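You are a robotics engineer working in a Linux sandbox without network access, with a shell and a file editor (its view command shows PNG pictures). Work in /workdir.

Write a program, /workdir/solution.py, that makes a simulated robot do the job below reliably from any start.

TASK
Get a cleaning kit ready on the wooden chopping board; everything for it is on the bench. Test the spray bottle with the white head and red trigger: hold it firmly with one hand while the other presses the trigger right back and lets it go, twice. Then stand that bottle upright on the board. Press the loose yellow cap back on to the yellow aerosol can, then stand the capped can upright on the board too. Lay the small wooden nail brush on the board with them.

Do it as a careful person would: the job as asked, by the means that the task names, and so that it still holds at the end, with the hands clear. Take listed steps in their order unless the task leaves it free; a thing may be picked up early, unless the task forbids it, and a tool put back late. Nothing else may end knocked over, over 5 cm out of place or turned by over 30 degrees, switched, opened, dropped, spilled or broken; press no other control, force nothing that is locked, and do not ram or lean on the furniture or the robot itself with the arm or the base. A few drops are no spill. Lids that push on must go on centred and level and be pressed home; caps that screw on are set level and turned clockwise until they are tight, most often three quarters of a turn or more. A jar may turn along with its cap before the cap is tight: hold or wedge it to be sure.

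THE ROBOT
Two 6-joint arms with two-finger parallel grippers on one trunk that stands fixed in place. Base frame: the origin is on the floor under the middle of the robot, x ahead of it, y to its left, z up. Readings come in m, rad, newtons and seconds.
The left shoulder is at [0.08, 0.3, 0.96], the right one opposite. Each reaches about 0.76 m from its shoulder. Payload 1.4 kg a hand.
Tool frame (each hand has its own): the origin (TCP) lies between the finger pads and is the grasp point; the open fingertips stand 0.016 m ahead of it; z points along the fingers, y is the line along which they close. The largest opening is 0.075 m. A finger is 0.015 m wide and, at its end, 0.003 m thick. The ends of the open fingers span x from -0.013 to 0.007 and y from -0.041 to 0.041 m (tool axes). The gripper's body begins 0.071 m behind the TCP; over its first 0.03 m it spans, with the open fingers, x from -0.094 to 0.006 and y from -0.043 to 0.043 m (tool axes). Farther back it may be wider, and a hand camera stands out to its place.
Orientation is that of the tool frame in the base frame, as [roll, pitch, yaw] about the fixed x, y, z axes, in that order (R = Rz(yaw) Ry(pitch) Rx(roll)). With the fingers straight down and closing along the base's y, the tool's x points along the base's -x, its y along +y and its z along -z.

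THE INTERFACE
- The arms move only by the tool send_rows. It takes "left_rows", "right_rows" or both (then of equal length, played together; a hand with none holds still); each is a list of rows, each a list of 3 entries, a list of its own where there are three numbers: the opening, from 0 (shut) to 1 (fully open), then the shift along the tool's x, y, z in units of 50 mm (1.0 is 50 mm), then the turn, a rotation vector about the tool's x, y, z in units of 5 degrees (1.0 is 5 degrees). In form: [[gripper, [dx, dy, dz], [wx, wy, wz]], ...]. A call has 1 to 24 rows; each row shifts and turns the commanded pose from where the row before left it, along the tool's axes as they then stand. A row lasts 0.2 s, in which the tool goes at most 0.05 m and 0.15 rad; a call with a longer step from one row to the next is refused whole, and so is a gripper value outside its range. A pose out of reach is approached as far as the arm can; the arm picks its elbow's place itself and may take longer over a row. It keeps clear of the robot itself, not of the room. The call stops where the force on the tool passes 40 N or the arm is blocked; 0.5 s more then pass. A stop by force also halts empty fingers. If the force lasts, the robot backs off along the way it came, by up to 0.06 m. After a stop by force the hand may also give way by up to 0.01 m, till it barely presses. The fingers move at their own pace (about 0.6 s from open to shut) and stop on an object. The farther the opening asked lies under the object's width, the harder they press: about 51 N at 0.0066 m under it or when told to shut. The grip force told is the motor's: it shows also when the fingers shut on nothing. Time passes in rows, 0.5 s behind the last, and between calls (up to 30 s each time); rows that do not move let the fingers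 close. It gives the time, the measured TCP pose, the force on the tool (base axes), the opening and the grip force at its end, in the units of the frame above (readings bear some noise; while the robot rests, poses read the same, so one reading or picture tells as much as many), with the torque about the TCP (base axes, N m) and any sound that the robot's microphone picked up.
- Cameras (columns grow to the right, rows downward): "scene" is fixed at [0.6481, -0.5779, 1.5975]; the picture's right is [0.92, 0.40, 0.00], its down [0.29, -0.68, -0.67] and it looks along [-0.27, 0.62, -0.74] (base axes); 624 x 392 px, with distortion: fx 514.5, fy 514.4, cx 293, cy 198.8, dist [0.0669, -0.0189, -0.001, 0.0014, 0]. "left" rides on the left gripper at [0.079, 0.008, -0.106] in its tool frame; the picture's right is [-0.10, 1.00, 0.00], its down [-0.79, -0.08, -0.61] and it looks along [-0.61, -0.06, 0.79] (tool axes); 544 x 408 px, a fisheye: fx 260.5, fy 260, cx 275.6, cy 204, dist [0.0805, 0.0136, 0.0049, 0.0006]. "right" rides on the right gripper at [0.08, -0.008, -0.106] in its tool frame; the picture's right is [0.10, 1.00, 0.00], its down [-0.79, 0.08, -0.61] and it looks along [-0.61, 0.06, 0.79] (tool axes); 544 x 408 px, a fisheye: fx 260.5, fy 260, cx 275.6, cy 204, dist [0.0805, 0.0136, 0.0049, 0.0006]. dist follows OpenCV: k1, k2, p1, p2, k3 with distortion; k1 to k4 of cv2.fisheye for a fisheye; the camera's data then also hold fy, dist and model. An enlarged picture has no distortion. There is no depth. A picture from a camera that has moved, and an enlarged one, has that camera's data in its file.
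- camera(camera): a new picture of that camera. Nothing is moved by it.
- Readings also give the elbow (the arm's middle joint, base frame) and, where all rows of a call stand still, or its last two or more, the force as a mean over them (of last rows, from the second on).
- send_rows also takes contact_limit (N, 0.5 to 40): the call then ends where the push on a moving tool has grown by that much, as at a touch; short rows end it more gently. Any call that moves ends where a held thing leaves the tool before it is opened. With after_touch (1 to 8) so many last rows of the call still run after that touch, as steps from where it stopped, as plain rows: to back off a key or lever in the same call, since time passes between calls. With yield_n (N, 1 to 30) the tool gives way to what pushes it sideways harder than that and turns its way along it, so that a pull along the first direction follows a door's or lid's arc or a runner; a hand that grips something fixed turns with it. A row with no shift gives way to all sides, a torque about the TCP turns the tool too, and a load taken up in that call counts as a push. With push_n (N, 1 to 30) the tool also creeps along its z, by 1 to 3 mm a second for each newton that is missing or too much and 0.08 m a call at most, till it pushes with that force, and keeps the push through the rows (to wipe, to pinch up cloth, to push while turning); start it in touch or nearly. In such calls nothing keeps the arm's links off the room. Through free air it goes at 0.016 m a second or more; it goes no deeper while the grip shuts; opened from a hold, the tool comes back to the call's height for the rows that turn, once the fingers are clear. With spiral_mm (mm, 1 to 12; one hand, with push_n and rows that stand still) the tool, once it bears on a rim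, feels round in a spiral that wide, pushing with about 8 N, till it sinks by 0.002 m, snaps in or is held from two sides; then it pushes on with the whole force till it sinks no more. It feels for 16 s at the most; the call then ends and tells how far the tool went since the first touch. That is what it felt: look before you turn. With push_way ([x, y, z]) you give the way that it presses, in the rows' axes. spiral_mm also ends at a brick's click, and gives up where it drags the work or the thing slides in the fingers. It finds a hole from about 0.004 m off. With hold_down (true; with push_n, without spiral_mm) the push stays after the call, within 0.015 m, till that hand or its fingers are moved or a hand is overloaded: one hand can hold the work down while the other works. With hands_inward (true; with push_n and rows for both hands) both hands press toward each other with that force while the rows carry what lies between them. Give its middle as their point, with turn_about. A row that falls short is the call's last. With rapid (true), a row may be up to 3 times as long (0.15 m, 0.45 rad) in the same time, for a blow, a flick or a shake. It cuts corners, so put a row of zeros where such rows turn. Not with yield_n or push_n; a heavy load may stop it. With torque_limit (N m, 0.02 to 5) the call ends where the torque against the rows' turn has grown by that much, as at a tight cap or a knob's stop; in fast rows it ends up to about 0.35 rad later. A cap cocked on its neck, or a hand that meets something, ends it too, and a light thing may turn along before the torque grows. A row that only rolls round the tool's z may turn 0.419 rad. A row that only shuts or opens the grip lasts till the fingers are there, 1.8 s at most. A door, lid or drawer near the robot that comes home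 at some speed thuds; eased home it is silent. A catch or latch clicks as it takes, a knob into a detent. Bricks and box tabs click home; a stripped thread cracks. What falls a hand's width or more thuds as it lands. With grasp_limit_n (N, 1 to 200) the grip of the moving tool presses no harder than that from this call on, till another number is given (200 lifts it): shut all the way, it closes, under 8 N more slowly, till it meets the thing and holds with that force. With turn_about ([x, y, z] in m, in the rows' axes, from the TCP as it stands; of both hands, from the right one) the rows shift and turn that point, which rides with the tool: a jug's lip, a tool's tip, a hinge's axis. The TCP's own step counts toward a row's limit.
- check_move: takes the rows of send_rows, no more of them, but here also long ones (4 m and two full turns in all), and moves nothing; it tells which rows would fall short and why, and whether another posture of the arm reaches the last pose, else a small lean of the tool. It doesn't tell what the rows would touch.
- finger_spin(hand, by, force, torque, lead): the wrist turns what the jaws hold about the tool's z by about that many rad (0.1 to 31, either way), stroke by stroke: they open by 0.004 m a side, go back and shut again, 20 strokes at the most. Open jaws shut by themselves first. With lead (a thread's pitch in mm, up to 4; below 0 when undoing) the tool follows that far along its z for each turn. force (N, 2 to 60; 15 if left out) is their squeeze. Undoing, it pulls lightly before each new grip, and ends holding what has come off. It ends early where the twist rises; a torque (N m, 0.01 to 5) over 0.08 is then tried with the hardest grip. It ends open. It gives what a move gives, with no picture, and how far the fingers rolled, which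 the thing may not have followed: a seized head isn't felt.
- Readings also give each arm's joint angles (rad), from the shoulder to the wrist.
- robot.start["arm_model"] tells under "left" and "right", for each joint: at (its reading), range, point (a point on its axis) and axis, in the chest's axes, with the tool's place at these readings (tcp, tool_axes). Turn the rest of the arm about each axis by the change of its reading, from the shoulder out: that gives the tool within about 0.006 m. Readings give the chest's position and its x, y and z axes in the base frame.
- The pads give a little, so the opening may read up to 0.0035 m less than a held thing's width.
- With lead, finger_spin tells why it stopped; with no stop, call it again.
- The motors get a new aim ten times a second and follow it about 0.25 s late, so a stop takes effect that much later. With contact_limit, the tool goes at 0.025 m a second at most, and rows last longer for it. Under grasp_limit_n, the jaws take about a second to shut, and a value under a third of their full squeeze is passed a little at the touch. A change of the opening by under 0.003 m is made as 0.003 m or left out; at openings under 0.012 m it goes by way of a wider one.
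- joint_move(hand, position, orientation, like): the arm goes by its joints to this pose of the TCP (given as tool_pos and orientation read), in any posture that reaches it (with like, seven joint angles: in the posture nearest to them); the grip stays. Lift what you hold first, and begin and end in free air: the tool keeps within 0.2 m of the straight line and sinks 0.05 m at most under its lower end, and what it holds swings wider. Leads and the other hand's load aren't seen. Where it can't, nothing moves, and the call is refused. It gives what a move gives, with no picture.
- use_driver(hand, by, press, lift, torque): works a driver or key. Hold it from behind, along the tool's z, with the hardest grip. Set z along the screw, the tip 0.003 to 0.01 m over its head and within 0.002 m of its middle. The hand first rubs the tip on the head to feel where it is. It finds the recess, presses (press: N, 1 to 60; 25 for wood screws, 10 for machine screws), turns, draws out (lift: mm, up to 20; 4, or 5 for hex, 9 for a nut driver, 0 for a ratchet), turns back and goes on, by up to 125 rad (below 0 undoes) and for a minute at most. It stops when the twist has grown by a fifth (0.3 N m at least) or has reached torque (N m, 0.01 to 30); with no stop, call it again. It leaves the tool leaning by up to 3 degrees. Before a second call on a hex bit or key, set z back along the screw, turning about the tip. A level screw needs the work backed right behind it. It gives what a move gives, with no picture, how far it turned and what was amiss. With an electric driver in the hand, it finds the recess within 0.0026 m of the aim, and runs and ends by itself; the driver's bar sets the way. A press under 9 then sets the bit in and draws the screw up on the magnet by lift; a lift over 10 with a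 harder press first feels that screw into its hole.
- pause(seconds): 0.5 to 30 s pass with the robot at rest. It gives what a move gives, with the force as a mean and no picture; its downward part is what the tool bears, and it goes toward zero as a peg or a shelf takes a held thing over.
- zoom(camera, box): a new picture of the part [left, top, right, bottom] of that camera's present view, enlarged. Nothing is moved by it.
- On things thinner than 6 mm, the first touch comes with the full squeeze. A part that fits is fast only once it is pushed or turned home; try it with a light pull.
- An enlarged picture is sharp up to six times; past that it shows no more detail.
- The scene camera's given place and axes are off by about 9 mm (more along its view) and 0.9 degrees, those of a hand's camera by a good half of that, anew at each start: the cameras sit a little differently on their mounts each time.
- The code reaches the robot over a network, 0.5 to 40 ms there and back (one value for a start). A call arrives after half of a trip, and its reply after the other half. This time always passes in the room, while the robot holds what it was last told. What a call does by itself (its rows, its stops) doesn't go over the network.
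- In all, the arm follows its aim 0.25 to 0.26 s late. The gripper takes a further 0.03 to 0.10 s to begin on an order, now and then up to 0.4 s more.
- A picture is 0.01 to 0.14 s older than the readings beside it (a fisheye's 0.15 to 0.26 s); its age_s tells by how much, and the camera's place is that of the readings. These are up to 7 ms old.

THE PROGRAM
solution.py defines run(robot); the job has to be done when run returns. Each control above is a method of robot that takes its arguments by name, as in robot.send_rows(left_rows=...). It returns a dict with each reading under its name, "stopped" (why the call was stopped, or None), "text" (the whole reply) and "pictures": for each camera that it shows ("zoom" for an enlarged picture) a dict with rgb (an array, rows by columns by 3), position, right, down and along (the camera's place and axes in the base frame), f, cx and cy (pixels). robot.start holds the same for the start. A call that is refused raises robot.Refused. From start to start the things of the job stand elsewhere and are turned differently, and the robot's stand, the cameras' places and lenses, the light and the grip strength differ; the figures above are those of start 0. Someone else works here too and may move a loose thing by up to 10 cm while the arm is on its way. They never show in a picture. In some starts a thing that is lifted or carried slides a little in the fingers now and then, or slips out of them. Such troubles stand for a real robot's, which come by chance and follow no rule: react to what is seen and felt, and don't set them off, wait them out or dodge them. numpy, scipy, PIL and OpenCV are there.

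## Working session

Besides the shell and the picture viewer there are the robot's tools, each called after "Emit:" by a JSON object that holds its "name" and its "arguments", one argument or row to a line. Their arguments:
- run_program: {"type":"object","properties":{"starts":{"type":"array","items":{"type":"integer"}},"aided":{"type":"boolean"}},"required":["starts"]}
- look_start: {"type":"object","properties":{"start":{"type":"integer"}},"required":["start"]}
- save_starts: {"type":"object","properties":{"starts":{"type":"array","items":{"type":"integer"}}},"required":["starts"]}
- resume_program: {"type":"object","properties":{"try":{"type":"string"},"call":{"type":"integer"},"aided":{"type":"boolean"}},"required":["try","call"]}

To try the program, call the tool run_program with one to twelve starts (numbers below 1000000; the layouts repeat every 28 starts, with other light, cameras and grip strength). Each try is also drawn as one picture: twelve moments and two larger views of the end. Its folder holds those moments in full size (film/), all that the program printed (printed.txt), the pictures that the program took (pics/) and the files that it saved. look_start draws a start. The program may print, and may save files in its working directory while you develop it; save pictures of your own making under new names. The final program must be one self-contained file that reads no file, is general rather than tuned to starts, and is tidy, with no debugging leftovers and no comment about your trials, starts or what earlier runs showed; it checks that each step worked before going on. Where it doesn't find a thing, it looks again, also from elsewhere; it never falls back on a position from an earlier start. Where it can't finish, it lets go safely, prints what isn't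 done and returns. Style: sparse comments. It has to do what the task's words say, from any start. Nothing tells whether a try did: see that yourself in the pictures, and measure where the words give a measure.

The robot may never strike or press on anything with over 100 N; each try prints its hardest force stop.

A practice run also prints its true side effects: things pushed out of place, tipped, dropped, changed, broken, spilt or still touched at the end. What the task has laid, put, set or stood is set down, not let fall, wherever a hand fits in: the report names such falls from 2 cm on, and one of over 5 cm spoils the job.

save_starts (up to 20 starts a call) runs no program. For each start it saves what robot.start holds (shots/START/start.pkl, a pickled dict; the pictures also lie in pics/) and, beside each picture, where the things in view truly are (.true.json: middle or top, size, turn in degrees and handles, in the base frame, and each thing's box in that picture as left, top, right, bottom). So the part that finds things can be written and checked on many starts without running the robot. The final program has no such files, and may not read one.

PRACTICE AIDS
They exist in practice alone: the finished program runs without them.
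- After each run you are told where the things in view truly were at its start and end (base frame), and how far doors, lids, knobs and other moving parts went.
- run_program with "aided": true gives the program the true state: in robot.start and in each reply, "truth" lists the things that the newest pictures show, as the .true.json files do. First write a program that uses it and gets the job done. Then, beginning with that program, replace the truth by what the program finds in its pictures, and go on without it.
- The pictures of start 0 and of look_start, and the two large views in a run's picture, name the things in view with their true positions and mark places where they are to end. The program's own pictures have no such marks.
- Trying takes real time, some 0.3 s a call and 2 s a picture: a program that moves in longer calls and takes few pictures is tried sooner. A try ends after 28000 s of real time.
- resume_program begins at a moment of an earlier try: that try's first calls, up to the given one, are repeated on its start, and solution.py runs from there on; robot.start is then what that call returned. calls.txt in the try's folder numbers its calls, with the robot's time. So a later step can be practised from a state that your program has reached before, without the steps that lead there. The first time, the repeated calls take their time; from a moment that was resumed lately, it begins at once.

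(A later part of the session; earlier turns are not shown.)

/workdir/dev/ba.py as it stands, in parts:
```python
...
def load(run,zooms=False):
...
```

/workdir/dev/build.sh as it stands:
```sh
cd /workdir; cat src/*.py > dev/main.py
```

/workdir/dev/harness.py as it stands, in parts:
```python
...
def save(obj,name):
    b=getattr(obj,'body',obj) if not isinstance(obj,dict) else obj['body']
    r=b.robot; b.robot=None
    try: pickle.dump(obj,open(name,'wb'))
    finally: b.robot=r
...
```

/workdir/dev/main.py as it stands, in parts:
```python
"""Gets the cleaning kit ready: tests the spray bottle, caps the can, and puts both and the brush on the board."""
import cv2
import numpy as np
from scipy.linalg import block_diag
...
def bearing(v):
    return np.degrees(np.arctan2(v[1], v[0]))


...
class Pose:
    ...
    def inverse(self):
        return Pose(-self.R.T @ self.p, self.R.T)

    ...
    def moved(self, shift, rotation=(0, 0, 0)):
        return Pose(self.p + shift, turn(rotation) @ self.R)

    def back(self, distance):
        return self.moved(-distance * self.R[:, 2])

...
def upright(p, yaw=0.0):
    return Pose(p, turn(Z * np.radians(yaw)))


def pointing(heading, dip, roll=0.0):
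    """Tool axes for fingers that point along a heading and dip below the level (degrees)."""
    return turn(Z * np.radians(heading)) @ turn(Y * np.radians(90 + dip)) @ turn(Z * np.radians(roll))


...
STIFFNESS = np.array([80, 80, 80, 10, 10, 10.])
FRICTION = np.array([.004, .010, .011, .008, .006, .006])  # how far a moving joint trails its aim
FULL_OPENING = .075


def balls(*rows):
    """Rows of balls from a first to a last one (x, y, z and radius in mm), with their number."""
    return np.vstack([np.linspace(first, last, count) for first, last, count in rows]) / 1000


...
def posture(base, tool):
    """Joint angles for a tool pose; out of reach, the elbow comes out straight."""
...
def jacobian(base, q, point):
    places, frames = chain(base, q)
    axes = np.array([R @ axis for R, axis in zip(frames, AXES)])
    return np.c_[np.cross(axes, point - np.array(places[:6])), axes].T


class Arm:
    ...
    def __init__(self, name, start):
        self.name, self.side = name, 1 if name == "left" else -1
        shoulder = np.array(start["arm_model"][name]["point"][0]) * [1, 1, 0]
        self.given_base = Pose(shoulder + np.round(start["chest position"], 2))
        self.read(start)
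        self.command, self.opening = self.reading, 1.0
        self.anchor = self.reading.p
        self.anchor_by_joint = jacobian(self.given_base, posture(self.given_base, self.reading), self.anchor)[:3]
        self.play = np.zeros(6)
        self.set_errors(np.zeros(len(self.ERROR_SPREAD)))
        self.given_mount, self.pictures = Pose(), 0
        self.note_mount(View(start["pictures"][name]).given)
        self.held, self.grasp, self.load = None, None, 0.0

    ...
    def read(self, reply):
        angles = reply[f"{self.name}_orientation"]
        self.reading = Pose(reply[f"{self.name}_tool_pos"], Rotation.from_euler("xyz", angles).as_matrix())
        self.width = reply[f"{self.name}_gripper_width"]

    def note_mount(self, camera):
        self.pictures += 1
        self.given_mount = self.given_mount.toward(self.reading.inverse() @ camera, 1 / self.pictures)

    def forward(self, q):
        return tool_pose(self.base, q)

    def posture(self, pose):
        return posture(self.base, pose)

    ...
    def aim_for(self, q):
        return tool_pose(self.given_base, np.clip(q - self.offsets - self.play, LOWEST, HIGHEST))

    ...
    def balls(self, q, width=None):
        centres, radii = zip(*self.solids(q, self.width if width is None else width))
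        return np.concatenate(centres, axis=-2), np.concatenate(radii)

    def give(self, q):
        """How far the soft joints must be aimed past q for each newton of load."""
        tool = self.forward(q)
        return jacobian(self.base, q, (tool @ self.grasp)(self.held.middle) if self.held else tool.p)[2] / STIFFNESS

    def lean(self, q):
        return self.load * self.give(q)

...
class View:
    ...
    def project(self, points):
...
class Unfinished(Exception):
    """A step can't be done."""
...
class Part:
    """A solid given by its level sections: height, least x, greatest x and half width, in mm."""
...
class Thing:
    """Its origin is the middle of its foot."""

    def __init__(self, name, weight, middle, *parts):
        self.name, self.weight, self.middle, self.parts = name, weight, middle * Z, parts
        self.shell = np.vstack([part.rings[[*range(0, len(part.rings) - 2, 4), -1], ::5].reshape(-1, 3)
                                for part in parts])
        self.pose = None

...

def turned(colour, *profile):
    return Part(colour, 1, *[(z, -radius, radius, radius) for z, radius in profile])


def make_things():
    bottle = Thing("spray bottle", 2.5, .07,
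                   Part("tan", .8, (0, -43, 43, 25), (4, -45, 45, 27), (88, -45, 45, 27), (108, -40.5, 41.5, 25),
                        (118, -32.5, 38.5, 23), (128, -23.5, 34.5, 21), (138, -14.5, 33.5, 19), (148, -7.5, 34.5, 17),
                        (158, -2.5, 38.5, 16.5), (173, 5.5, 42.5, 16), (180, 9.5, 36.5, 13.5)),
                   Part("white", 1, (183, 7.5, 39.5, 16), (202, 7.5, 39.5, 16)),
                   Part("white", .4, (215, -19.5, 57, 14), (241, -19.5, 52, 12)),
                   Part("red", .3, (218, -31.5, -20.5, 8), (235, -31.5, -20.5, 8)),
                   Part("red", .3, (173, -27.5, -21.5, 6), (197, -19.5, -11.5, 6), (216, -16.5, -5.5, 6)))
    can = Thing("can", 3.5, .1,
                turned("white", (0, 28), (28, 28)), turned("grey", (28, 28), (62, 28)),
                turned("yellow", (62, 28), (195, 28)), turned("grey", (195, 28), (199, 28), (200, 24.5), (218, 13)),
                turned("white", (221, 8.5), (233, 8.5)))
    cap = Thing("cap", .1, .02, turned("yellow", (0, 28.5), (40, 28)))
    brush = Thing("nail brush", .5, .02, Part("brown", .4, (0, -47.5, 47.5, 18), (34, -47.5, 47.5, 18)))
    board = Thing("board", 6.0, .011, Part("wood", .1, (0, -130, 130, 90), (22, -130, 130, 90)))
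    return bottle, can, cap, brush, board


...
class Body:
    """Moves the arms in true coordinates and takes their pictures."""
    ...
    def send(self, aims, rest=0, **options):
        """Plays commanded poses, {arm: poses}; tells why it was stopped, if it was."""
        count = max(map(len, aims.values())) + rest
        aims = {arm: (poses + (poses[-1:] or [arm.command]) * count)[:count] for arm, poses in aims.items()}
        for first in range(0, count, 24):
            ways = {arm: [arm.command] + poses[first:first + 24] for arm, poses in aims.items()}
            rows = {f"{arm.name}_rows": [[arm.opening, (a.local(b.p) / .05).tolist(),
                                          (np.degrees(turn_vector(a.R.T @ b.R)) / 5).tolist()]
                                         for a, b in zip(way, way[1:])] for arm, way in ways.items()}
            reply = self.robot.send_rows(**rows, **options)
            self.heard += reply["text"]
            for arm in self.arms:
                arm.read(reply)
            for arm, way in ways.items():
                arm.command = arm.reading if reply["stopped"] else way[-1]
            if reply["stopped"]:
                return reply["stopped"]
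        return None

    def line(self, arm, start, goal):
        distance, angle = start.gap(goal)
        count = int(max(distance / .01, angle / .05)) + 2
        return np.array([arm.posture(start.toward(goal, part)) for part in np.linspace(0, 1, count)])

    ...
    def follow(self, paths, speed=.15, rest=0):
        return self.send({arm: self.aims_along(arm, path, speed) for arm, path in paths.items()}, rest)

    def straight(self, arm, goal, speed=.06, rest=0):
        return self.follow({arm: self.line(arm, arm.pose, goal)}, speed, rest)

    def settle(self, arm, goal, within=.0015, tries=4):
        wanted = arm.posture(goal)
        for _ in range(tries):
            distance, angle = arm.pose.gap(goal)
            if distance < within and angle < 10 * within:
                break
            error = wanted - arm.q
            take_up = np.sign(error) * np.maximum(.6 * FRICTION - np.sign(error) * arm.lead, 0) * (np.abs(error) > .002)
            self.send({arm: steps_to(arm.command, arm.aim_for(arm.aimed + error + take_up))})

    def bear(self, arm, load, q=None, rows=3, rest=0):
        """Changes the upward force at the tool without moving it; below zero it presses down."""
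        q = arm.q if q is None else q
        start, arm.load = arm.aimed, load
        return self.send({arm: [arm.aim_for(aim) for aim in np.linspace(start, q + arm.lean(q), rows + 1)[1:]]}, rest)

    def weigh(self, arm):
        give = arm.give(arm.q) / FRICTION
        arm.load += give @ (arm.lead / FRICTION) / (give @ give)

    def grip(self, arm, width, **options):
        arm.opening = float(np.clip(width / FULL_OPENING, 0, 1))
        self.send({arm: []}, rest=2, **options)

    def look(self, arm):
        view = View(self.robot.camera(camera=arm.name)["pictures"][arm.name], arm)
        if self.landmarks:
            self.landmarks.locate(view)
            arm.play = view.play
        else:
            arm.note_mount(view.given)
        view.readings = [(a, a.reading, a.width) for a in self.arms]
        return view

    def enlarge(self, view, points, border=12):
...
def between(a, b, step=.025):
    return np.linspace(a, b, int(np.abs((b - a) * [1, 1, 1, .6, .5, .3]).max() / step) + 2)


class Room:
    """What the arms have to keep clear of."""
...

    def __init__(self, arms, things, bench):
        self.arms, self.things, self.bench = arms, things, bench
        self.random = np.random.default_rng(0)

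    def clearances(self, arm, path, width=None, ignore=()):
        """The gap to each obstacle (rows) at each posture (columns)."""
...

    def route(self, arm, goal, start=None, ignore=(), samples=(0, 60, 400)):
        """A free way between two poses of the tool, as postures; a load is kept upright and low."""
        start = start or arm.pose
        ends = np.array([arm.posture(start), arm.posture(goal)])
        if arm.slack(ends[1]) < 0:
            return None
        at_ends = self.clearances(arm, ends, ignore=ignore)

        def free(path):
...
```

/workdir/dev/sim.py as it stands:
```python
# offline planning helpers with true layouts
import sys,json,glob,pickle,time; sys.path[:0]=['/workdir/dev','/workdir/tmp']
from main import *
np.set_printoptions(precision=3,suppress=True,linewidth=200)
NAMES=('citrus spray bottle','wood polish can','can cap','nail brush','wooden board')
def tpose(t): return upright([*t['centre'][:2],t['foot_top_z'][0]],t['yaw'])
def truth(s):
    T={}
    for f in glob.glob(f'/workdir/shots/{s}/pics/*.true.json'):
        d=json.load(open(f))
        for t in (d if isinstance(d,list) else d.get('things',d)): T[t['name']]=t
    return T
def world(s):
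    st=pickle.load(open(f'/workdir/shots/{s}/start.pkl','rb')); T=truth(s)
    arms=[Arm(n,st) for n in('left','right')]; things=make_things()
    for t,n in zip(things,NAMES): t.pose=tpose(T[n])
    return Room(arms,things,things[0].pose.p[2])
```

View /workdir/tmp/m0.png

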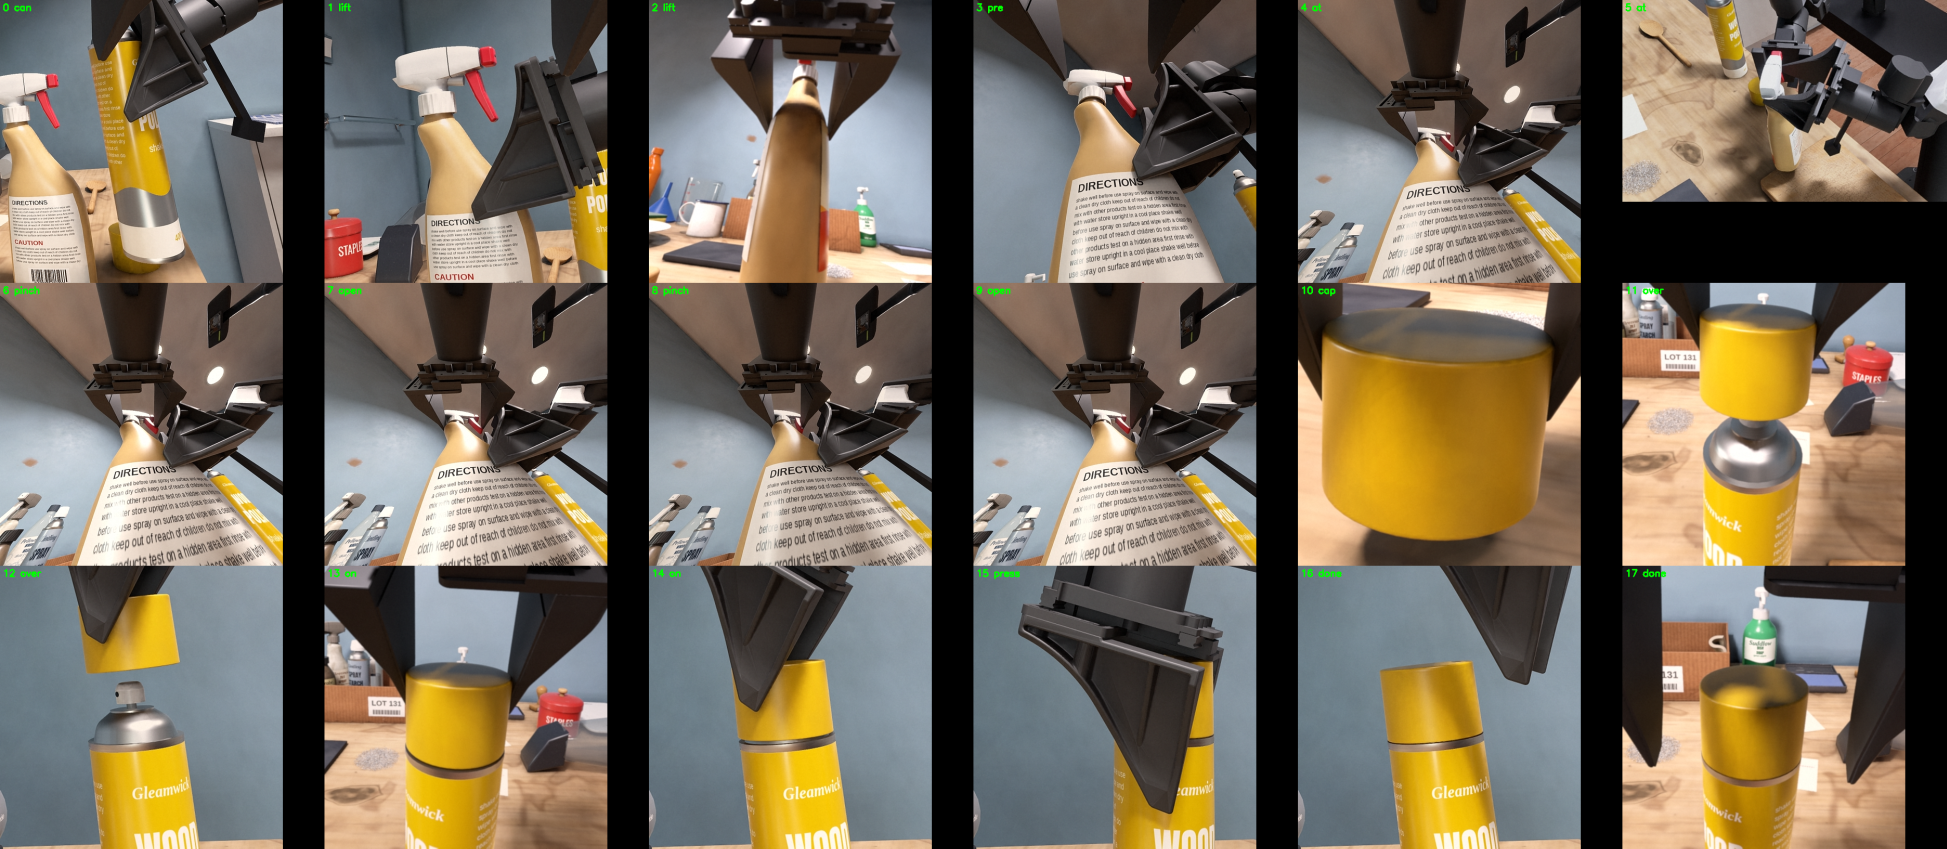

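```bash
cd /workdir && df -h . | tail -1; du -sh runs
cat > src/f_job.py <<'E'


# ---------------------------------------------------------------- the job

STAND_OFF = .075
HOVER = .03
CAP_SEAT = .204
BOTTLE_HOLD = Pose([-.016, 0, .108], pointing(0, 11))
FINGERTIP = np.array([.005, 0, .016])


def pinch(height):
    """One finger before the trigger, the other behind the collar."""
    return Pose([.0065, 0, height], pointing(-100, -20)).back(.008)


def heading(tool):
    return bearing(tool.R[:, 1]) - 90


def risk(gap):
    return np.exp(-np.asarray(gap) / .01)


class Slipped(Exception):
    """A held thing has left the fingers, or no longer sits well in them."""


class Job:
    def __init__(self, robot):
        self.body = Body(robot)
        self.left, self.right = self.body.arms
        self.bottle, self.can, self.cap, self.brush, self.board = things = make_things()
        self.room = Room(self.body.arms, list(things))
        self.eyes = Eyes(self.body, self.room)
        self.sprays = 0

    def steps(self):
        return [("find the things", self.eyes.survey),
                ("test the spray bottle", self.test_bottle),
                ("stand the bottle on the board", lambda: self.put_on_board(self.bottle, self.can, self.brush)),
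                ("press the cap on to the can", self.cap_can),
                ("stand the can on the board", lambda: self.put_on_board(self.can, self.brush)),
                ("lay the nail brush on the board", lambda: self.put_on_board(self.brush)),
                ("check the kit with the hands clear", self.check_kit)]

    # ------------------------------------------------------------ moving about

    def go(self, arm, goal, ignore=()):
        path = self.room.route(arm, goal, ignore=ignore)
        if path is None:
            raise Unfinished(f"the {arm.name} arm finds no free way")
        self.body.follow({arm: path}, .1 if arm.held else .16, rest=1)
        self.body.relax(arm)
        if arm.pose.gap(goal)[0] > .03:
            raise Unfinished(f"the {arm.name} arm didn't get where it was sent")

    def watch(self, arm, point):
        """Draws an idle hand back to where its camera overlooks a point."""
        place = np.array([.30, arm.side * .27, self.room.bench + .2])
        self.go(arm, Pose(place, pointing(np.clip(bearing(point - place), -55, 55), 52)))

    def other(self, arm):
        return self.left if arm is self.right else self.right

    # ------------------------------------------------------------ taking and putting

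    def holds(self, thing, arm):
        """Poses of the tool on a thing, each with a penalty."""
        place, outward = thing.pose.p, bearing(thing.pose.p - arm.base.p)
        if thing is self.bottle:
            return [(thing.pose @ upright([0, 0, 0], skew) @ BOTTLE_HOLD, abs(skew) / 50) for skew in (0, -9, 9, -16, 16)]
        if thing is self.brush:
            return [(Pose(place + .027 * Z, pointing(thing.pose.yaw + end + skew, dip)), abs(skew) / 60 + abs(dip - 62) / 200)
                    for end in (0, 180) for skew in (0, -10, 10, -20, 20) for dip in (85, 72, 62, 54, 47)]
        height, dips = (.027, (56, 50, 64, 45)) if thing is self.cap else (.135, (22, 32, 12))
        return [(Pose(place + height * Z, pointing(outward + skew, dip)).back(-.003), abs(skew) / 300 + rank / 20)
                for skew in range(-60, 61, 15) for rank, dip in enumerate(dips)]

    def best_holds(self, thing):
        choices = []
        for arm in self.body.arms if thing in (self.can, self.brush) else [self.right]:
            for tool, penalty in self.holds(thing, arm):
                path = np.array([arm.posture(tool.back(d)) for d in np.linspace(0, STAND_OFF, 5)])
                slack = min(arm.slack(path).min(), arm.slack(arm.posture(tool.moved(.05 * Z))))
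                gap = self.room.clearances(arm, path, FULL_OPENING, (thing, self.other(arm)))[1:].min()
                if slack > .03 and gap > .002:
                    unusual = (arm is self.left) != (thing is self.brush)
                    choices.append((penalty + risk(gap) + risk(slack / 10) + unusual, arm, tool))
        if not choices:
            raise Unfinished(f"no hand can get at the {thing.name}")
        return [choice[1:] for choice in sorted(choices, key=lambda choice: choice[0])]

    def take(self, thing):
        body = self.body
        for arm in body.arms:
            if arm.held is thing:
                return arm
        for _ in range(6):
            arm, tool = self.best_holds(thing)[0]
            hold = thing.pose.inverse() @ tool
            self.watch(self.other(arm), thing.pose.p)
            self.go(arm, tool.back(STAND_OFF))
            self.eyes.observe(thing)
            if (thing.pose @ hold).gap(tool)[0] > .012:
                continue
            tool = thing.pose @ hold
            body.straight(arm, tool.back(.045), tool)
            body.settle(arm, tool)
            self.eyes.observe(thing)
            if (thing.pose @ hold).gap(tool)[0] < .007:
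                body.grip(arm, 0, thing.squeeze)
                print('width', thing.name, arm.width)
                if abs(arm.width - thing.width) < .007:
                    arm.held, arm.grasp = thing, arm.pose.inverse() @ thing.pose
                    body.bear(arm, thing.weight)
                    body.straight(arm, tool.moved(HOVER * Z), rest=1)
                    body.weigh(arm)
                    print('load', arm.load)
                    self.eyes.observe(thing)
                    return arm
                body.grip(arm, FULL_OPENING)
            body.straight(arm, tool.back(STAND_OFF))
            self.eyes.observe(thing)
        raise Unfinished(f"the {thing.name} couldn't be gripped")

    def set_down(self, arm, place):
        thing, body = arm.held, self.body
        self.go(arm, place.moved(HOVER * Z) @ arm.grasp.inverse())
        self.eyes.observe(thing)
        body.straight(arm, place.moved(.012 * Z) @ arm.grasp.inverse(), place @ arm.grasp.inverse(), speed=.03)
        body.bear(arm, -1)
        self.let_go(arm)
        self.eyes.observe(thing)

    def let_go(self, arm):
        self.body.bear(arm, 0)
        arm.held.pose, arm.held = arm.pose @ arm.grasp, None
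        self.body.grip(arm, FULL_OPENING)
        self.body.straight(arm, arm.pose.back(STAND_OFF).moved(.005 * Z))

    def placings(self, thing, spots, skews):
        """Reachable ways to put a thing on these spots: the arm, the thing's poses and the arm's postures."""
        arm = next((arm for arm in self.body.arms if arm.held is thing), None)
        arm, tool = (arm, thing.pose @ arm.grasp.inverse()) if arm else self.best_holds(thing)[0]
        hold = thing.pose.inverse() @ tool
        poses, postures = [], []
        for spot, skew in zip(spots, skews):
            pose = upright(spot, bearing(spot - arm.base.p) + skew - heading(hold))
            tool = pose @ hold
            path = np.array([arm.posture(t) for t in (tool, tool.back(STAND_OFF), tool.moved(2 * HOVER * Z))])
            if arm.slack(path).min() > .08:
                poses.append(pose)
                postures.append(path[:2])
        if not poses:
            raise Unfinished(f"no place for the {thing.name} is in reach")
        return arm, poses, np.array(postures)

    def rim_gap(self, thing, pose):
        """How far inside the board's edge the foot of a thing stays."""
        foot = self.board.pose.local(pose(thing.parts[0].rings[0]))
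        return (self.board.shell.max(axis=0) - np.abs(foot))[:, :2].min()

    def board_place(self, things):
        """A place for the first of these things that leaves room for the others and the hands that bring them."""
        random, count = self.room.random, 600
        total, laid = 0, []
        for axis, thing in enumerate(things):
            spots = self.board.pose(random.uniform([-.095, -.058, .022], [.095, .058, .022], (count, 3)))
            arm, poses, postures = self.placings(thing, spots, random.normal(0, 45 if thing is self.brush else 15, count))
            cost = 2 * risk([self.rim_gap(thing, pose) - .006 for pose in poses]) + risk(arm.slack(postures[:, 0]) / 10)
            cost += risk(self.room.clearances(arm, postures[:, 0], FULL_OPENING, (thing, self.board, self.cap, self.other(arm)))[1:]).sum(axis=0)
            shells = np.array([pose(thing.shell) for pose in poses])
            for standing in self.room.things:
                if standing not in (*things, self.board):
                    cost += risk(standing.distance(shells).min(axis=1))
            best = np.argsort(cost + random.uniform(0, .25 * (len(things) > 1), len(cost)))[:90]
            poses = [poses[i] for i in best]
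            centres, radii = arm.balls(postures[best, 0], FULL_OPENING)
            centres, radii = np.concatenate([centres, shells[best]], axis=1), np.pad(radii, (0, len(thing.shell)))
            total = np.expand_dims(total, axis) + cost[best]
            for earlier_axis, (earlier, places) in enumerate(laid):
                gaps = [(earlier.distance(centres, place) - radii).min(axis=1) for place in places]
                total = total + np.expand_dims(risk(gaps), [i for i in range(axis) if i != earlier_axis])
            laid.append((thing, poses))
        print('board cost', total.min())
        return laid[0][1][np.unravel_index(total.argmin(), total.shape)[0]]

    def on_board(self, thing):
        return (self.rim_gap(thing, thing.pose) > .004 and thing.pose.tilt < 10
                and abs(self.board.pose.local(thing.pose.p)[2] - .022) < .01)

    def put_on_board(self, thing, *later):
        arm = self.take(thing)
        self.watch(self.other(arm), self.board.pose.p)
        self.eyes.observe(self.board)
        self.set_down(arm, self.board_place([thing, *later]))
        if not self.on_board(thing):
            raise Unfinished(f"the {thing.name} doesn't rest on the board")

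    # ------------------------------------------------------------ the spray bottle

    def testing_place(self):
        """Where both hands reach the bottle with ease, close above the board."""
        choices = []
        for x, y, yaw in product(np.arange(.44, .66, .03), np.arange(-.1, .17, .03), range(30, 71, 10)):
            place = upright([x, y, self.room.bench + .022 + HOVER], yaw)
            tools = [(self.right, BOTTLE_HOLD), (self.left, pinch(.19)), (self.left, pinch(.19).back(STAND_OFF))]
            slack = min(arm.slack(arm.posture(place @ tool)) for arm, tool in tools)
            choices.append((min(slack, .25) + min(self.rim_gap(self.bottle, place), .03), place))
        return max(choices, key=lambda choice: choice[0])[1]

    def make_way(self):
        """Stands the can aside, out of the bottle's way and where it can be capped."""
        arm, can = self.right, self.can
        hold = self.bottle.pose @ BOTTLE_HOLD
        stops = [arm.posture(tool) for tool in (hold.back(.1), hold, self.testing_place() @ BOTTLE_HOLD)]
        swept = np.vstack([between(a, b, .1) for a, b in zip(stops, stops[1:])]
                          + [arm.posture(min(self.holds(self.cap, arm), key=lambda hold: hold[1])[0])])
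        centres, radii = arm.balls(swept, FULL_OPENING)

        def cost(place):
            gaps = [(can.distance(centres, place) - radii).min()]
            gaps += [thing.distance(place(can.shell)).min() - .01 for thing in self.room.things if thing is not can]
            reach = np.hypot(*(place.p - arm.base.p)[:2])
            return risk(gaps).sum() + max(reach - .44, 0) + np.linalg.norm(place.p - can.pose.p)

        if arm.held is not can and cost(can.pose) < .15:
            return
        spots, roughness = self.eyes.bare_spots()
        spot = spots[np.argmin([cost(upright(spot)) for spot in spots] + roughness)]
        arm = self.take(can)
        self.set_down(arm, self.placings(can, [spot], [0])[1][0])

    def test_bottle(self):
        body, bottle, presser = self.body, self.bottle, self.left
        if self.right.held is not bottle:
            self.make_way()
        holder = self.take(bottle)
        self.go(holder, self.testing_place() @ holder.grasp.inverse())
        self.eyes.observe(bottle)
        height = .191
        for _ in range(5):
            self.go(presser, (bottle.pose @ pinch(height)).back(STAND_OFF))
            self.eyes.observe(bottle)
            tool = bottle.pose @ pinch(height)
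            body.straight(presser, tool.back(.03))
            body.settle(presser, tool.back(.03))
            body.straight(presser, tool, speed=.03)
            body.settle(presser, tool, tries=2)
            while self.sprays < 2 and self.spray(presser):
                self.sprays += 1
            body.straight(presser, tool.back(STAND_OFF), speed=.04)
            if self.sprays == 2:
                return
        raise Unfinished("the trigger wouldn't go right back")

    def spray(self, presser):
        self.body.heard = ""
        self.body.grip(presser, 0)
        width = presser.width
        self.eyes.observe(self.bottle)
        print('spray', width, "click" in self.body.heard, self.body.robot.truth['citrus spray trigger']['now'])
        self.body.grip(presser, FULL_OPENING)
        return .04 < width < .062 and "click" in self.body.heard

    # ------------------------------------------------------------ the cap

    def cap_can(self):
        body, can, cap = self.body, self.can, self.cap
        arm = self.take(cap)

        def over_can(height):
            yaw = bearing(can.pose.p - arm.base.p) - heading(arm.grasp.inverse())
            return upright(can.pose.p + height * Z, yaw) @ arm.grasp.inverse()

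        self.go(arm, over_can(.255))
        self.eyes.observe(cap, can)
        body.straight(arm, over_can(.225), speed=.03)
        body.settle(arm, over_can(.225), .001)
        self.eyes.observe(cap, can)
        body.heard = ""
        body.straight(arm, over_can(CAP_SEAT), speed=.02)
        body.bear(arm, -4)
        self.let_go(arm)
        self.eyes.observe(cap, can)
        if "snap" not in body.heard:
            self.press_home(arm)
            self.eyes.observe(cap, can)
        if "snap" not in body.heard:
            raise Unfinished("the cap didn't snap on")
        self.room.things.remove(cap)
        can.wear(cap, CAP_SEAT)

    def press_home(self, arm):
        body, top = self.body, self.cap.pose(.04 * Z)
        for dip in range(70, 20, -3):
            tool = Pose(top, pointing(bearing(top - arm.base.p), dip)) @ Pose(-FINGERTIP)
            if arm.slack(arm.posture(tool.moved(.02 * Z))) > .15:
                break
        body.grip(arm, 0)
        self.go(arm, tool.moved(.02 * Z))
        body.straight(arm, tool.moved(.004 * Z), speed=.03)
        body.settle(arm, tool.moved(.004 * Z))
        body.straight(arm, tool.moved(-.004 * Z), speed=.02)
        body.bear(arm, -2)
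        touch, q = arm.pose, arm.q
        for force in range(5, 39, 3):
            stopped = body.bear(arm, -force, q, rows=2)
            print('press', dip, force, ((arm.pose.p - touch.p) * 1e3).round(1))
            if stopped or "snap" in body.heard or arm.pose.gap(touch)[0] > .006:
                break
        body.bear(arm, 0, q, rows=6)
        body.straight(arm, tool.moved(.02 * Z), tool.moved(.02 * Z).back(.04))
        body.grip(arm, FULL_OPENING)

    def check_kit(self):
        for arm in self.body.arms:
            self.watch(arm, self.board.pose.p)
        self.eyes.observe(self.board)
        for thing in (self.bottle, self.can, self.brush):
            if not self.on_board(thing):
                raise Unfinished(f"the {thing.name} is off the board")
E
python - <<'E'
import re
def sub(f,*pairs):
    s=open(f).read()
    for a,b in pairs:
        assert a in s,(f,a); s=s.replace(a,b)
    open(f,'w').write(s)
open('/workdir/dev/ed.py','w').write('''def sub(f,*pairs):
    f='/workdir/'+f; s=open(f).read()
    for a,b in pairs:
        if isinstance(a,tuple):
            i=s.index(a[0]); j=s.index(a[1],i) if a[1] else len(s); s=s[:i]+b+s[j:]
        else:
            assert a in s,(f,a); s=s.replace(a,b)
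    open(f,'w').write(s)
''')
import sys; sys.path.insert(0,'/workdir/dev')
from ed import sub
sub('src/f_job.py',('FINGERTIP = np.array([.005, 0, .016])\n',''),(('class Slipped','class Job'),''))
sub('src/a_core.py',('FULL_OPENING = .075\n','FULL_OPENING = .075\nFINGERTIP = np.array([.005, 0, .016])\n'),
 ('''        tool = self.forward(q)
        return jacobian(self.base, q, (tool @ self.grasp)(self.held.middle) if self.held else tool.p)[2] / STIFFNESS''',
  '''        point = self.grasp(self.held.middle) if self.held else FINGERTIP
        return jacobian(self.base, q, self.forward(q)(point))[2] / STIFFNESS'''))
sub('src/b_things.py',(('    def __init__(self, name, weight','def turned'),'''    def __init__(self, name, parts, weight=0.0, middle=0.0, width=0.0, squeeze=200):
        self.name, self.weight, self.middle, self.width, self.squeeze = name, weight, middle * Z, width, squeeze
        self.pose = None
        self.build(parts)

    def build(self, parts):
        self.parts = parts
        self.shell = np.vstack([part.rings[[*range(0, len(part.rings) - 2, 4), -1], ::4].reshape(-1, 3)
                                for part in parts])

    def wear(self, cap, height):
        self.build(self.parts[:4] + [turned("yellow", (204, 28.5), (244, 28))])

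    def distance(self, points, pose=None):
        local = (pose or self.pose).local(points)
        return np.min([part.distance(local) for part in self.parts], axis=0)


'''),(('def make_things',None),'''def make_things():
    bottle = [Part("tan", .8, (0, -43, 43, 25), (4, -45, 45, 27), (88, -45, 45, 27), (108, -40.5, 41.5, 25),
                   (118, -32.5, 38.5, 23), (128, -23.5, 34.5, 21), (138, -14.5, 33.5, 19), (148, -7.5, 34.5, 17),
                   (158, -2.5, 38.5, 16.5), (173, 5.5, 42.5, 16), (180, 9.5, 36.5, 13.5)),
              Part("white", 1, (183, 7.5, 39.5, 16), (202, 7.5, 39.5, 16)),
              Part("white", .4, (215, -19.5, 57, 14), (241, -19.5, 52, 12)),
              Part("red", .3, (218, -31.5, -20.5, 8), (235, -31.5, -20.5, 8)),
              Part("red", .3, (173, -27.5, -21.5, 6), (197, -19.5, -11.5, 6), (216, -16.5, -5.5, 6))]
    can = [turned("white", (0, 28), (28, 28)), turned("grey", (28, 28), (62, 28)),
           turned("yellow", (62, 28), (195, 28)), turned("grey", (195, 28), (199, 28), (200, 24.5), (218, 13)),
           turned("white", (221, 8.5), (233, 8.5))]
    return (Thing("spray bottle", bottle, 2.3, .07, .052), Thing("can", can, 3.3, .1, .055),
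            Thing("cap", [turned("yellow", (0, 28.5), (40, 28))], .1, .02, .055, squeeze=15),
            Thing("nail brush", [Part("brown", .4, (0, -47.5, 47.5, 18), (34, -47.5, 47.5, 18))], .4, .02, .035),
            Thing("board", [Part("wood", .1, (0, -130, 130, 90), (22, -130, 130, 90))]))
'''))
sub('src/d_room.py',('things, bench):','things):'),('= arms, things, bench','= arms, things, None'),('(0, 60, 400)','(0, 80, 300, 1000)'))
sub('src/c_motion.py',(('    def straight(','    def settle'),'''    def straight(self, arm, *goals, speed=.06, rest=0):
        path = np.vstack([self.line(arm, a, b) for a, b in zip((arm.pose, *goals), goals)])
        return self.follow({arm: path}, speed, rest)

    def relax(self, arm):
        """In free air a joint's aim can't lie farther off than friction allows; a stop may have shifted it."""
        if arm.stopped:
            arm.command = arm.aim_for(arm.q + arm.lean(arm.q) + np.clip(arm.lead, -FRICTION, FRICTION))
            arm.stopped = False

'''),(('    def weigh','    def look'),'''    def weigh(self, arm):
        give = arm.give(arm.q) / FRICTION
        arm.load = np.clip(arm.load + give @ (arm.lead / FRICTION) / (give @ give), .5 * arm.load, 2 * arm.load)

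    def grip(self, arm, width, force=200):
        arm.opening = float(np.clip(width / FULL_OPENING, 0, 1))
        self.send({arm: []}, rest=4, grasp_limit_n=force)

'''),('''                arm.command = arm.reading if reply["stopped"] else way[-1]
''','''                arm.command = arm.aim_for(arm.q + arm.lean(arm.q)) if reply["stopped"] else way[-1]
                arm.stopped |= bool(reply["stopped"])
            for arm in self.arms:
                arm.check_hold()
'''))
sub('src/a_core.py',('''    def note_mount(''','''    def check_hold(self):
        thing = self.held
        if thing:
            thing.pose = self.pose @ self.grasp
            if self.width < thing.width - .012:
                self.held, self.load = None, 0.0
                raise Unfinished(f"the {thing.name} slipped out of the fingers")

    def note_mount('''),("self.command, self.opening = self.reading, 1.0","self.command, self.opening, self.stopped = self.reading, 1.0, False"),
 ('import cv2\n','from itertools import product\n\nimport cv2\n'))
E
sh dev/build.sh
cat > dev/stub.py <<'E'
import main,copy,pickle
from main import *
from sim import NAMES,tpose
def pack(v):
    v=copy.copy(v); v.png=cv2.imencode('.png',v.rgb)[1]; v.rgb=None
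    for k in ('marks','pixels','sights'): v.__dict__.pop(k,None)
    return v
class TrueEyes:
    def __init__(s,body,room): s.body,s.room=body,room; s.all=list(room.things); s.rec=[]
    def sync(s):
        T=s.body.robot.truth
        for t,n in zip(s.all,NAMES):
            if n not in T: continue
            p=tpose(T[n]).moved([.001,0,.001]); a=[a for a in s.body.arms if a.held is t]
            if t.pose and s.last.get(n)==T[n]['centre']: continue
            s.last[n]=T[n]['centre']
            if t.pose and (np.linalg.norm(t.pose.p-p.p)>.006 or T[n]['tilt']>3): print('   ** off',s.body.robot.n,t.name,bool(a),((p.p-t.pose.p)*1e3).round(),T[n]['tilt'])
            if not a: t.pose=p
    def survey(s):
        s.last={}; V=s.body.survey(); s.sync(); s.room.bench=s.all[0].pose.p[2]; s.b0=s.all[0].pose
        s.rec.append(dict(tag='survey',views=[pack(v) for v in V],T=dict(s.body.robot.truth)))
    def observe(s,*things):
        V=[s.body.look(a) for a in s.body.arms]; Zs=[]; before=[t.pose for t in s.all]
        P=np.vstack([t.pose(t.shell) for t in things]); P=P[P[:,2]>P[:,2].max()-.15] if len(things)>1 else P
        for v in V:
            px=v.project(P)
            if ((px>0)&(px<v.size)).all(1).mean()>.5 and np.ptp(px,axis=0).max()<280: Zs.append(s.body.enlarge(v,P))
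        s.rec.append(dict(tag=[t.name for t in things],n=s.body.robot.n,views=[pack(v) for v in V],zooms=[pack(v) for v in Zs],T=dict(s.body.robot.truth),before=before,held=[a.held and a.held.name for a in s.body.arms],capped=len(s.room.things)<5)); s.sync()
    def bare_spots(s):
        P=s.b0(np.array([[x,y,0] for x in np.arange(-.11,0,.015) for y in np.arange(-.23,-.1,.015)])); return P,np.zeros(len(P))
E
cat > solution.py <<'E'
import sys; sys.path.insert(0,'/workdir/dev')
import main,harness,stub
main.Eyes=stub.TrueEyes
@harness.wrap
def run(robot):
    J=main.Job(robot)
    try:
        for name,step in J.steps(): print('==',name,robot.n,robot.t); step()
        print('DONE')
    finally: harness.save(J,'data.pkl')
E
cat > dev/fake.py <<'E'
# kinematic dry run of the job on the saved layouts
from sim import *
import main,stub,io,contextlib,traceback
class Fake:
    def __init__(s,k):
        s.start=pickle.load(open(f'/workdir/shots/{k}/start.pkl','rb')); s.truth=truth(k); s.n=0; s.rows=0; s.truth['citrus spray trigger']={'now':0}
class FB(Body):
    def send(s,aims,rest=0,**o):
        for a,ps in aims.items():
            s.robot.rows+=len(ps)+rest+2.5
            if ps: a.command=ps[-1]
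            q=a.aimed
            if a.load>=0:
                for i in range(5): q=a.aimed-a.lean(q)
                a.reading=a.aim_for(q)
            near=min(s.J.room.things[:-1],key=lambda t:t.distance(a.pose.p))
            a.width=.075 if a.opening else near.width
            if a.held:
                a.check_hold(); s.top[a.held.name]=max([s.top.get(a.held.name,0)]+[round((a.forward(posture(a.given_base,p)-a.lean(a.q))@a.grasp).p[2]-s.J.room.bench,2) for p in ps if len(ps)>6])
        s.heard+='click'+('snap' if a.load<-10 else '')
class FE(stub.TrueEyes):
    def survey(s):
        s.last={}; s.sync(); s.room.bench=s.all[0].pose.p[2]; s.b0=s.all[0].pose
    def observe(s,*t): pass
main.Eyes=FE; main.Body=FB
for k in map(int,sys.argv[1:]) if sys.argv[1:] else range(28):
    r=Fake(k); J=Job(r); J.body.J=J; J.body.top={}; t=time.time(); o=io.StringIO(); res='ok'
    try:
        with contextlib.redirect_stdout(o):
            for name,step in J.steps(): step()
    except Unfinished as e: res=f'{name}: {e} '+str([(f.name,f.lineno) for f in traceback.extract_tb(e.__traceback__)[1:-1]])
    print(k,res,[l[11:15] for l in o.getvalue().split('\n') if l.startswith('board')],[l[6:8] for l in o.getvalue().split('\n') if l.startswith('press')][:1],[int(1e3*J.rim_gap(t,t.pose)) for t in(J.bottle,J.can,J.brush)],[float(v) for v in J.body.top.values()],round(r.rows*.2),'s',round(time.time()-t,1))
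E
python dev/fake.py
```

```text
/dev/vda        252G  2.1G   80G   3% /
579M	runs
0 press the cap on to the can: the right arm finds no free way [('cap_can', 995)] ['2.95'] [] [42, -378, -149] [0.07, 0.05, 0.0] 90 s 2.8
1 ok ['3.78', '1.65', '0.88'] ['52'] [35, 19, 19] [0.06, 0.05, 0.25, 0.05] 181 s 5.3
2 ok ['3.49', '2.06', '1.43'] ['58'] [28, 25, 15] [0.06, 0.05, 0.25, 0.05] 176 s 4.2
3 press the cap on to the can: the right arm finds no free way [('cap_can', 995)] ['2.85'] [] [30, -337, -98] [0.08, 0.05, 0.0] 91 s 2.6
4 test the spray bottle: the right arm finds no free way [('test_bottle', 956), ('make_way', 951), ('set_down', 847)] [] [] [-144, -117, -171] [0.0] 16 s 3.2
5 stand the bottle on the board: the spray bottle slipped out of the fingers [('<lambda>', 759), ('put_on_board', 915), ('set_down', 847), ('go', 771), ('follow', 578), ('send', 19)] ['3.55'] [] [30, -359, -160] [0.08, 0.05] 71 s 2.9
6 ok ['2.01', '1.51', '0.82'] ['52'] [36, 24, 24] [0.07, 0.05, 0.25, 0.05] 181 s 4.4
7 press the cap on to the can: the right arm finds no free way [('cap_can', 995)] ['2.39'] [] [40, -360, -127] [0.07, 0.06, 0.0] 92 s 2.9
8 test the spray bottle: the right arm finds no free way [('test_bottle', 956), ('make_way', 951), ('set_down', 847)] [] [] [-179, -93, -90] [0.0] 16 s 3.4
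9 ok ['2.47', '1.78', '1.38'] ['55'] [41, 18, 22] [0.07, 0.05, 0.25, 0.05] 177 s 4.8
10 ok ['2.55', '3.43', '3.01'] ['58'] [34, 29, 6] [0.06, 0.05, 0.25, 0.05] 177 s 4.6
11 stand the can on the board: the right arm finds no free way [('<lambda>', 761), ('put_on_board', 915), ('set_down', 847)] ['3.30', '2.27'] ['55'] [31, -363, -83] [0.08, 0.06, 0.25] 136 s 8.1
12 check the kit with the hands clear: the left arm finds no free way [('check_kit', 1037), ('watch', 779)] ['1.90', '1.67', '1.16'] ['55'] [31, 21, 20] [0.07, 0.05, 0.25, 0.05] 172 s 6.6
13 press the cap on to the can: the right arm finds no free way [('cap_can', 995)] ['1.91'] [] [35, -456, -108] [0.07, 0.05, 0.0] 93 s 2.7
14 stand the can on the board: the right arm finds no free way [('<lambda>', 761), ('put_on_board', 915), ('set_down', 847)] ['3.18', '1.75'] ['58'] [27, -333, -121] [0.07, 0.06, 0.26] 133 s 8.5
15 stand the bottle on the board: the spray bottle doesn't rest on the board [('<lambda>', 759)] ['3.91'] [] [33, -499, -154] [0.08, 0.06] 79 s 2.5
16 stand the bottle on the board: the spray bottle slipped out of the fingers [('<lambda>', 759), ('put_on_board', 915), ('set_down', 847), ('go', 771), ('follow', 578), ('send', 19)] ['3.08'] [] [35, -361, -72] [0.08, 0.05] 71 s 2.9
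17 press the cap on to the can: the right arm finds no free way [('cap_can', 995)] ['4.55'] [] [36, -425, -158] [0.08, 0.05, 0.0] 93 s 2.7
18 press the cap on to the can: the right arm finds no free way [('cap_can', 995)] ['2.64'] [] [34, -335, -190] [0.07, 0.06, 0.0] 90 s 2.5
19 ok ['3.48', '1.80', '0.56'] ['55'] [32, 10, 25] [0.07, 0.05, 0.25, 0.05] 181 s 4.1
20 press the cap on to the can: the right arm finds no free way [('cap_can', 995)] ['2.29'] [] [42, -324, -189] [0.08, 0.05, 0.0] 91 s 2.7
21 press the cap on to the can: the right arm finds no free way [('cap_can', 995)] ['6.67'] [] [39, -424, -152] [0.07, 0.06, 0.0] 92 s 2.5
22 ok ['2.51', '1.94', '1.85'] ['55'] [36, 21, 12] [0.09, 0.05, 0.25, 0.05] 178 s 4.2
23 ok ['2.03', '2.59', '1.98'] ['55'] [34, 24, 6] [0.07, 0.05, 0.25, 0.05] 178 s 3.8
24 press the cap on to the can: the right arm finds no free way [('cap_can', 995)] ['1.97'] [] [27, -363, -270] [0.06, 0.05, 0.0] 90 s 2.4
25 ok ['2.24', '2.11', '1.41'] ['52'] [33, 11, 10] [0.05, 0.05, 0.25, 0.05] 182 s 3.9
26 stand the bottle on the board: the spray bottle doesn't rest on the board [('<lambda>', 759)] ['1.99'] [] [33, -361, -117] [0.08, 0.06] 78 s 2.4
27 test the spray bottle: the right arm finds no free way [('test_bottle', 956), ('make_way', 951), ('set_down', 847)] [] [] [-164, -93, -86] [0.0] 16 s 2.8
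```

```bash
cd /workdir && python - <<'E'
import sys; sys.path.insert(0,'/workdir/dev')
from ed import sub
sub('src/f_job.py',(('    def best_holds','        if not choices'),'''    def best_holds(self, thing):
        """Holds that are free to come at, and with which the thing can be brought where it goes."""
        destination = self.can.pose.p + .26 * Z if thing is self.cap else self.board.pose.p + .05 * Z
        choices = []
        for arm in self.body.arms if thing in (self.can, self.brush) else [self.right]:
            for tool, penalty in self.holds(thing, arm):
                path = np.array([arm.posture(tool.back(d)) for d in np.linspace(0, STAND_OFF, 5)])
                slack = min(arm.slack(path).min(), arm.slack(arm.posture(tool.moved(.05 * Z))))
                gap = self.room.clearances(arm, path, FULL_OPENING, (thing, self.other(arm)))[1:].min()
                if slack > .03 and gap > .002:
                    hold = thing.pose.inverse() @ tool
                    penalty += .5 * (arm.slack(arm.posture(facing(arm, hold, destination) @ hold)) < .1)
                    penalty += (arm is self.left) != (thing is self.brush)
                    choices.append((penalty + risk(gap) + risk(slack / 10), arm, tool))
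'''),(('def heading(tool)','def risk'),'''def facing(arm, hold, spot, skew=0.0):
    """The upright pose on a spot at which a hand with this hold points away from its shoulder."""
    return upright(spot, bearing(spot - arm.base.p) + skew + 90 - bearing(hold.R[:, 1]))


'''),("upright(spot, bearing(spot - arm.base.p) + skew - heading(hold))","facing(arm, hold, spot, skew)"),
(("            yaw = bearing(can.pose.p","\n        self.go(arm, over_can(.255"),"            return facing(arm, arm.grasp.inverse(), can.pose.p + height * Z) @ arm.grasp.inverse()\n"))
sub('dev/fake.py',("near=min(","near=a.held or min("),("main.Eyes=FE","""_r=Room.route
def rr(s,arm,goal,**k):
    p=_r(s,arm,goal,**k)
    if p is None: print('   ',arm.pose.p,goal.p,arm.slack(arm.posture(goal)),(s.clearances(arm,[arm.q,arm.posture(goal)]).T*1e3).round().tolist(),file=sys.__stdout__)
    return p
Room.route=rr
main.Eyes=FE"""))
E
sh dev/build.sh; python dev/fake.py | cut -c1-170
```

```text
0 ok ['1.98', '1.68', '1.61'] ['52'] [37, 25, 15] [0.07, 0.05, 0.25, 0.06] 177 s 4.1
    [ 0.49  -0.356  1.028] [0.502 0.156 1.051] 0.5008311349916115 [[29.0, 380.0, 675.0, 355.0, 469.0, 158.0], [52.0, 22.0, 178.0, 30.0, 47.0, 382.0]]
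1 stand the can on the board: the right arm finds no free way [('<lambda>', 762), ('put_on_board', 920), ('set_down', 852)] ['3.78', '1.80'] ['52'] [35, -409, -125] [0.06
2 ok ['3.49', '2.06', '1.43'] ['58'] [28, 25, 15] [0.06, 0.05, 0.25, 0.05] 176 s 3.7
3 ok ['2.85', '1.48', '0.39'] ['49'] [30, 22, 28] [0.08, 0.05, 0.25, 0.05] 177 s 3.9
    [ 0.482 -0.102  1.03 ] [ 0.505 -0.351  1.024] 0.8314458030277025 [[36.0, 33.0, 55.0, 450.0, 64.0, 293.0, 190.0], [30.0, 168.0, 79.0, 684.0, 307.0, 468.0, 173.0]]
4 test the spray bottle: the right arm finds no free way [('test_bottle', 961), ('make_way', 956), ('set_down', 852)] [] [] [-144, -117, -171] [0.0] 16 s 3.3
    [0.558 0.387 0.917] [0.475 0.061 0.926] 0.8877368837509911 [[42.0, 107.0, 213.0, 78.0, 489.0, 359.0], [52.0, 66.0, -10.0, 30.0, 234.0, 261.0]]
5 lay the nail brush on the board: the left arm finds no free way [('<lambda>', 763), ('put_on_board', 920), ('set_down', 852)] ['3.55', '1.63', '2.65'] ['55'] [34, 29, -
6 ok ['2.01', '1.51', '0.82'] ['52'] [36, 24, 24] [0.07, 0.05, 0.25, 0.05] 181 s 4.4
7 ok ['2.39', '1.65', '1.48'] ['52'] [40, 16, 28] [0.07, 0.06, 0.26, 0.05] 180 s 4.4
    [ 0.562 -0.065  1.037] [ 0.514 -0.364  1.029] 0.8864439060086786 [[38.0, 34.0, 109.0, 353.0, 41.0, 269.0, 285.0], [30.0, 179.0, 81.0, 640.0, 330.0, 470.0, 183.0]]
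8 test the spray bottle: the right arm finds no free way [('test_bottle', 961), ('make_way', 956), ('set_down', 852)] [] [] [-179, -93, -90] [0.0] 16 s 3.2
9 ok ['2.47', '1.78', '1.38'] ['55'] [41, 18, 22] [0.07, 0.05, 0.25, 0.05] 177 s 4.2
10 ok ['2.55', '3.43', '3.01'] ['58'] [34, 29, 6] [0.06, 0.05, 0.25, 0.05] 177 s 4.2
    [ 0.452 -0.439  1.021] [0.567 0.089 1.044] 0.7064320169556944 [[29.0, 353.0, 622.0, 318.0, 468.0, 140.0], [52.0, 12.0, 97.0, 30.0, 191.0, 363.0]]
11 stand the can on the board: the right arm finds no free way [('<lambda>', 762), ('put_on_board', 920), ('set_down', 852)] ['3.30', '2.27'] ['55'] [31, -363, -83] [0.08
    [0.503 0.255 0.979] [0.3   0.27  1.063] 0.4368889077716369 [[99.0, 9.0, 65.0, 55.0, 77.0, 428.0, 243.0], [100.0, 133.0, 194.0, 213.0, 195.0, 382.0, 32.0]]
12 check the kit with the hands clear: the left arm finds no free way [('check_kit', 1041), ('watch', 780)] ['1.90', '1.67', '1.16'] ['55'] [31, 21, 20] [0.07, 0.05, 0.25
    [ 0.522 -0.097  1.042] [ 0.548 -0.387  1.035] 0.8625564340678165 [[36.0, 70.0, 103.0, 423.0, 115.0, 309.0, 205.0], [30.0, 178.0, 81.0, 691.0, 398.0, 473.0, 197.0]]
13 test the spray bottle: the right arm finds no free way [('test_bottle', 961), ('make_way', 956), ('set_down', 852)] [] [] [-245, -169, -108] [0.0] 16 s 3.2
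    [ 0.452 -0.402  1.017] [0.488 0.192 1.04 ] 0.6253272513397985 [[28.0, 358.0, 653.0, 327.0, 468.0, 128.0], [52.0, 69.0, 81.0, 30.0, 79.0, 375.0]]
14 stand the can on the board: the right arm finds no free way [('<lambda>', 762), ('put_on_board', 920), ('set_down', 852)] ['3.18', '1.75'] ['58'] [27, -333, -121] [0.0
15 stand the bottle on the board: the spray bottle doesn't rest on the board [('<lambda>', 760)] ['3.91'] [] [33, -499, -154] [0.08, 0.06] 79 s 2.2
16 ok ['3.08', '2.86', '3.93'] ['55'] [42, 28, 5] [0.08, 0.06, 0.25, 0.15] 184 s 5.0
17 stand the bottle on the board: the spray bottle doesn't rest on the board [('<lambda>', 760)] ['3.67'] [] [32, -427, -158] [0.08, 0.06] 78 s 3.0
18 ok ['2.64', '1.71', '1.69'] ['49'] [34, 21, 15] [0.07, 0.06, 0.25, 0.05] 178 s 4.1
19 ok ['3.48', '1.80', '0.56'] ['55'] [32, 10, 25] [0.07, 0.05, 0.25, 0.05] 180 s 4.3
20 ok ['2.29', '2.54', '2.22'] ['52'] [42, 17, 10] [0.08, 0.05, 0.25, 0.05] 182 s 4.3
21 ok ['6.67', '2.09', '1.39'] ['49'] [39, 19, 16] [0.07, 0.06, 0.25, 0.05] 179 s 4.4
22 ok ['2.51', '1.94', '1.85'] ['55'] [36, 21, 12] [0.09, 0.05, 0.25, 0.05] 178 s 4.1
23 ok ['2.03', '2.59', '1.98'] ['55'] [34, 24, 6] [0.07, 0.05, 0.25, 0.05] 178 s 3.7
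24 ok ['1.97', '1.40', '1.07'] ['49'] [27, 27, 22] [0.06, 0.05, 0.25, 0.05] 182 s 4.1
25 ok ['1.97', '1.84', '1.41'] ['55'] [29, 16, 25] [0.09, 0.05, 0.26, 0.05] 186 s 5.5
26 ok ['1.86', '1.66', '0.33'] ['46'] [32, 14, 26] [0.07, 0.05, 0.25, 0.05] 180 s 4.6
    [ 0.443 -0.157  1.023] [ 0.436 -0.448  1.017] 0.6662151564153489 [[35.0, 59.0, 98.0, 339.0, 40.0, 325.0, 133.0], [30.0, 168.0, 79.0, 608.0, 321.0, 460.0, 129.0]]
27 test the spray bottle: the right arm finds no free way [('test_bottle', 961), ('make_way', 956), ('set_down', 852)] [] [] [-164, -93, -86] [0.0] 16 s 3.3
```

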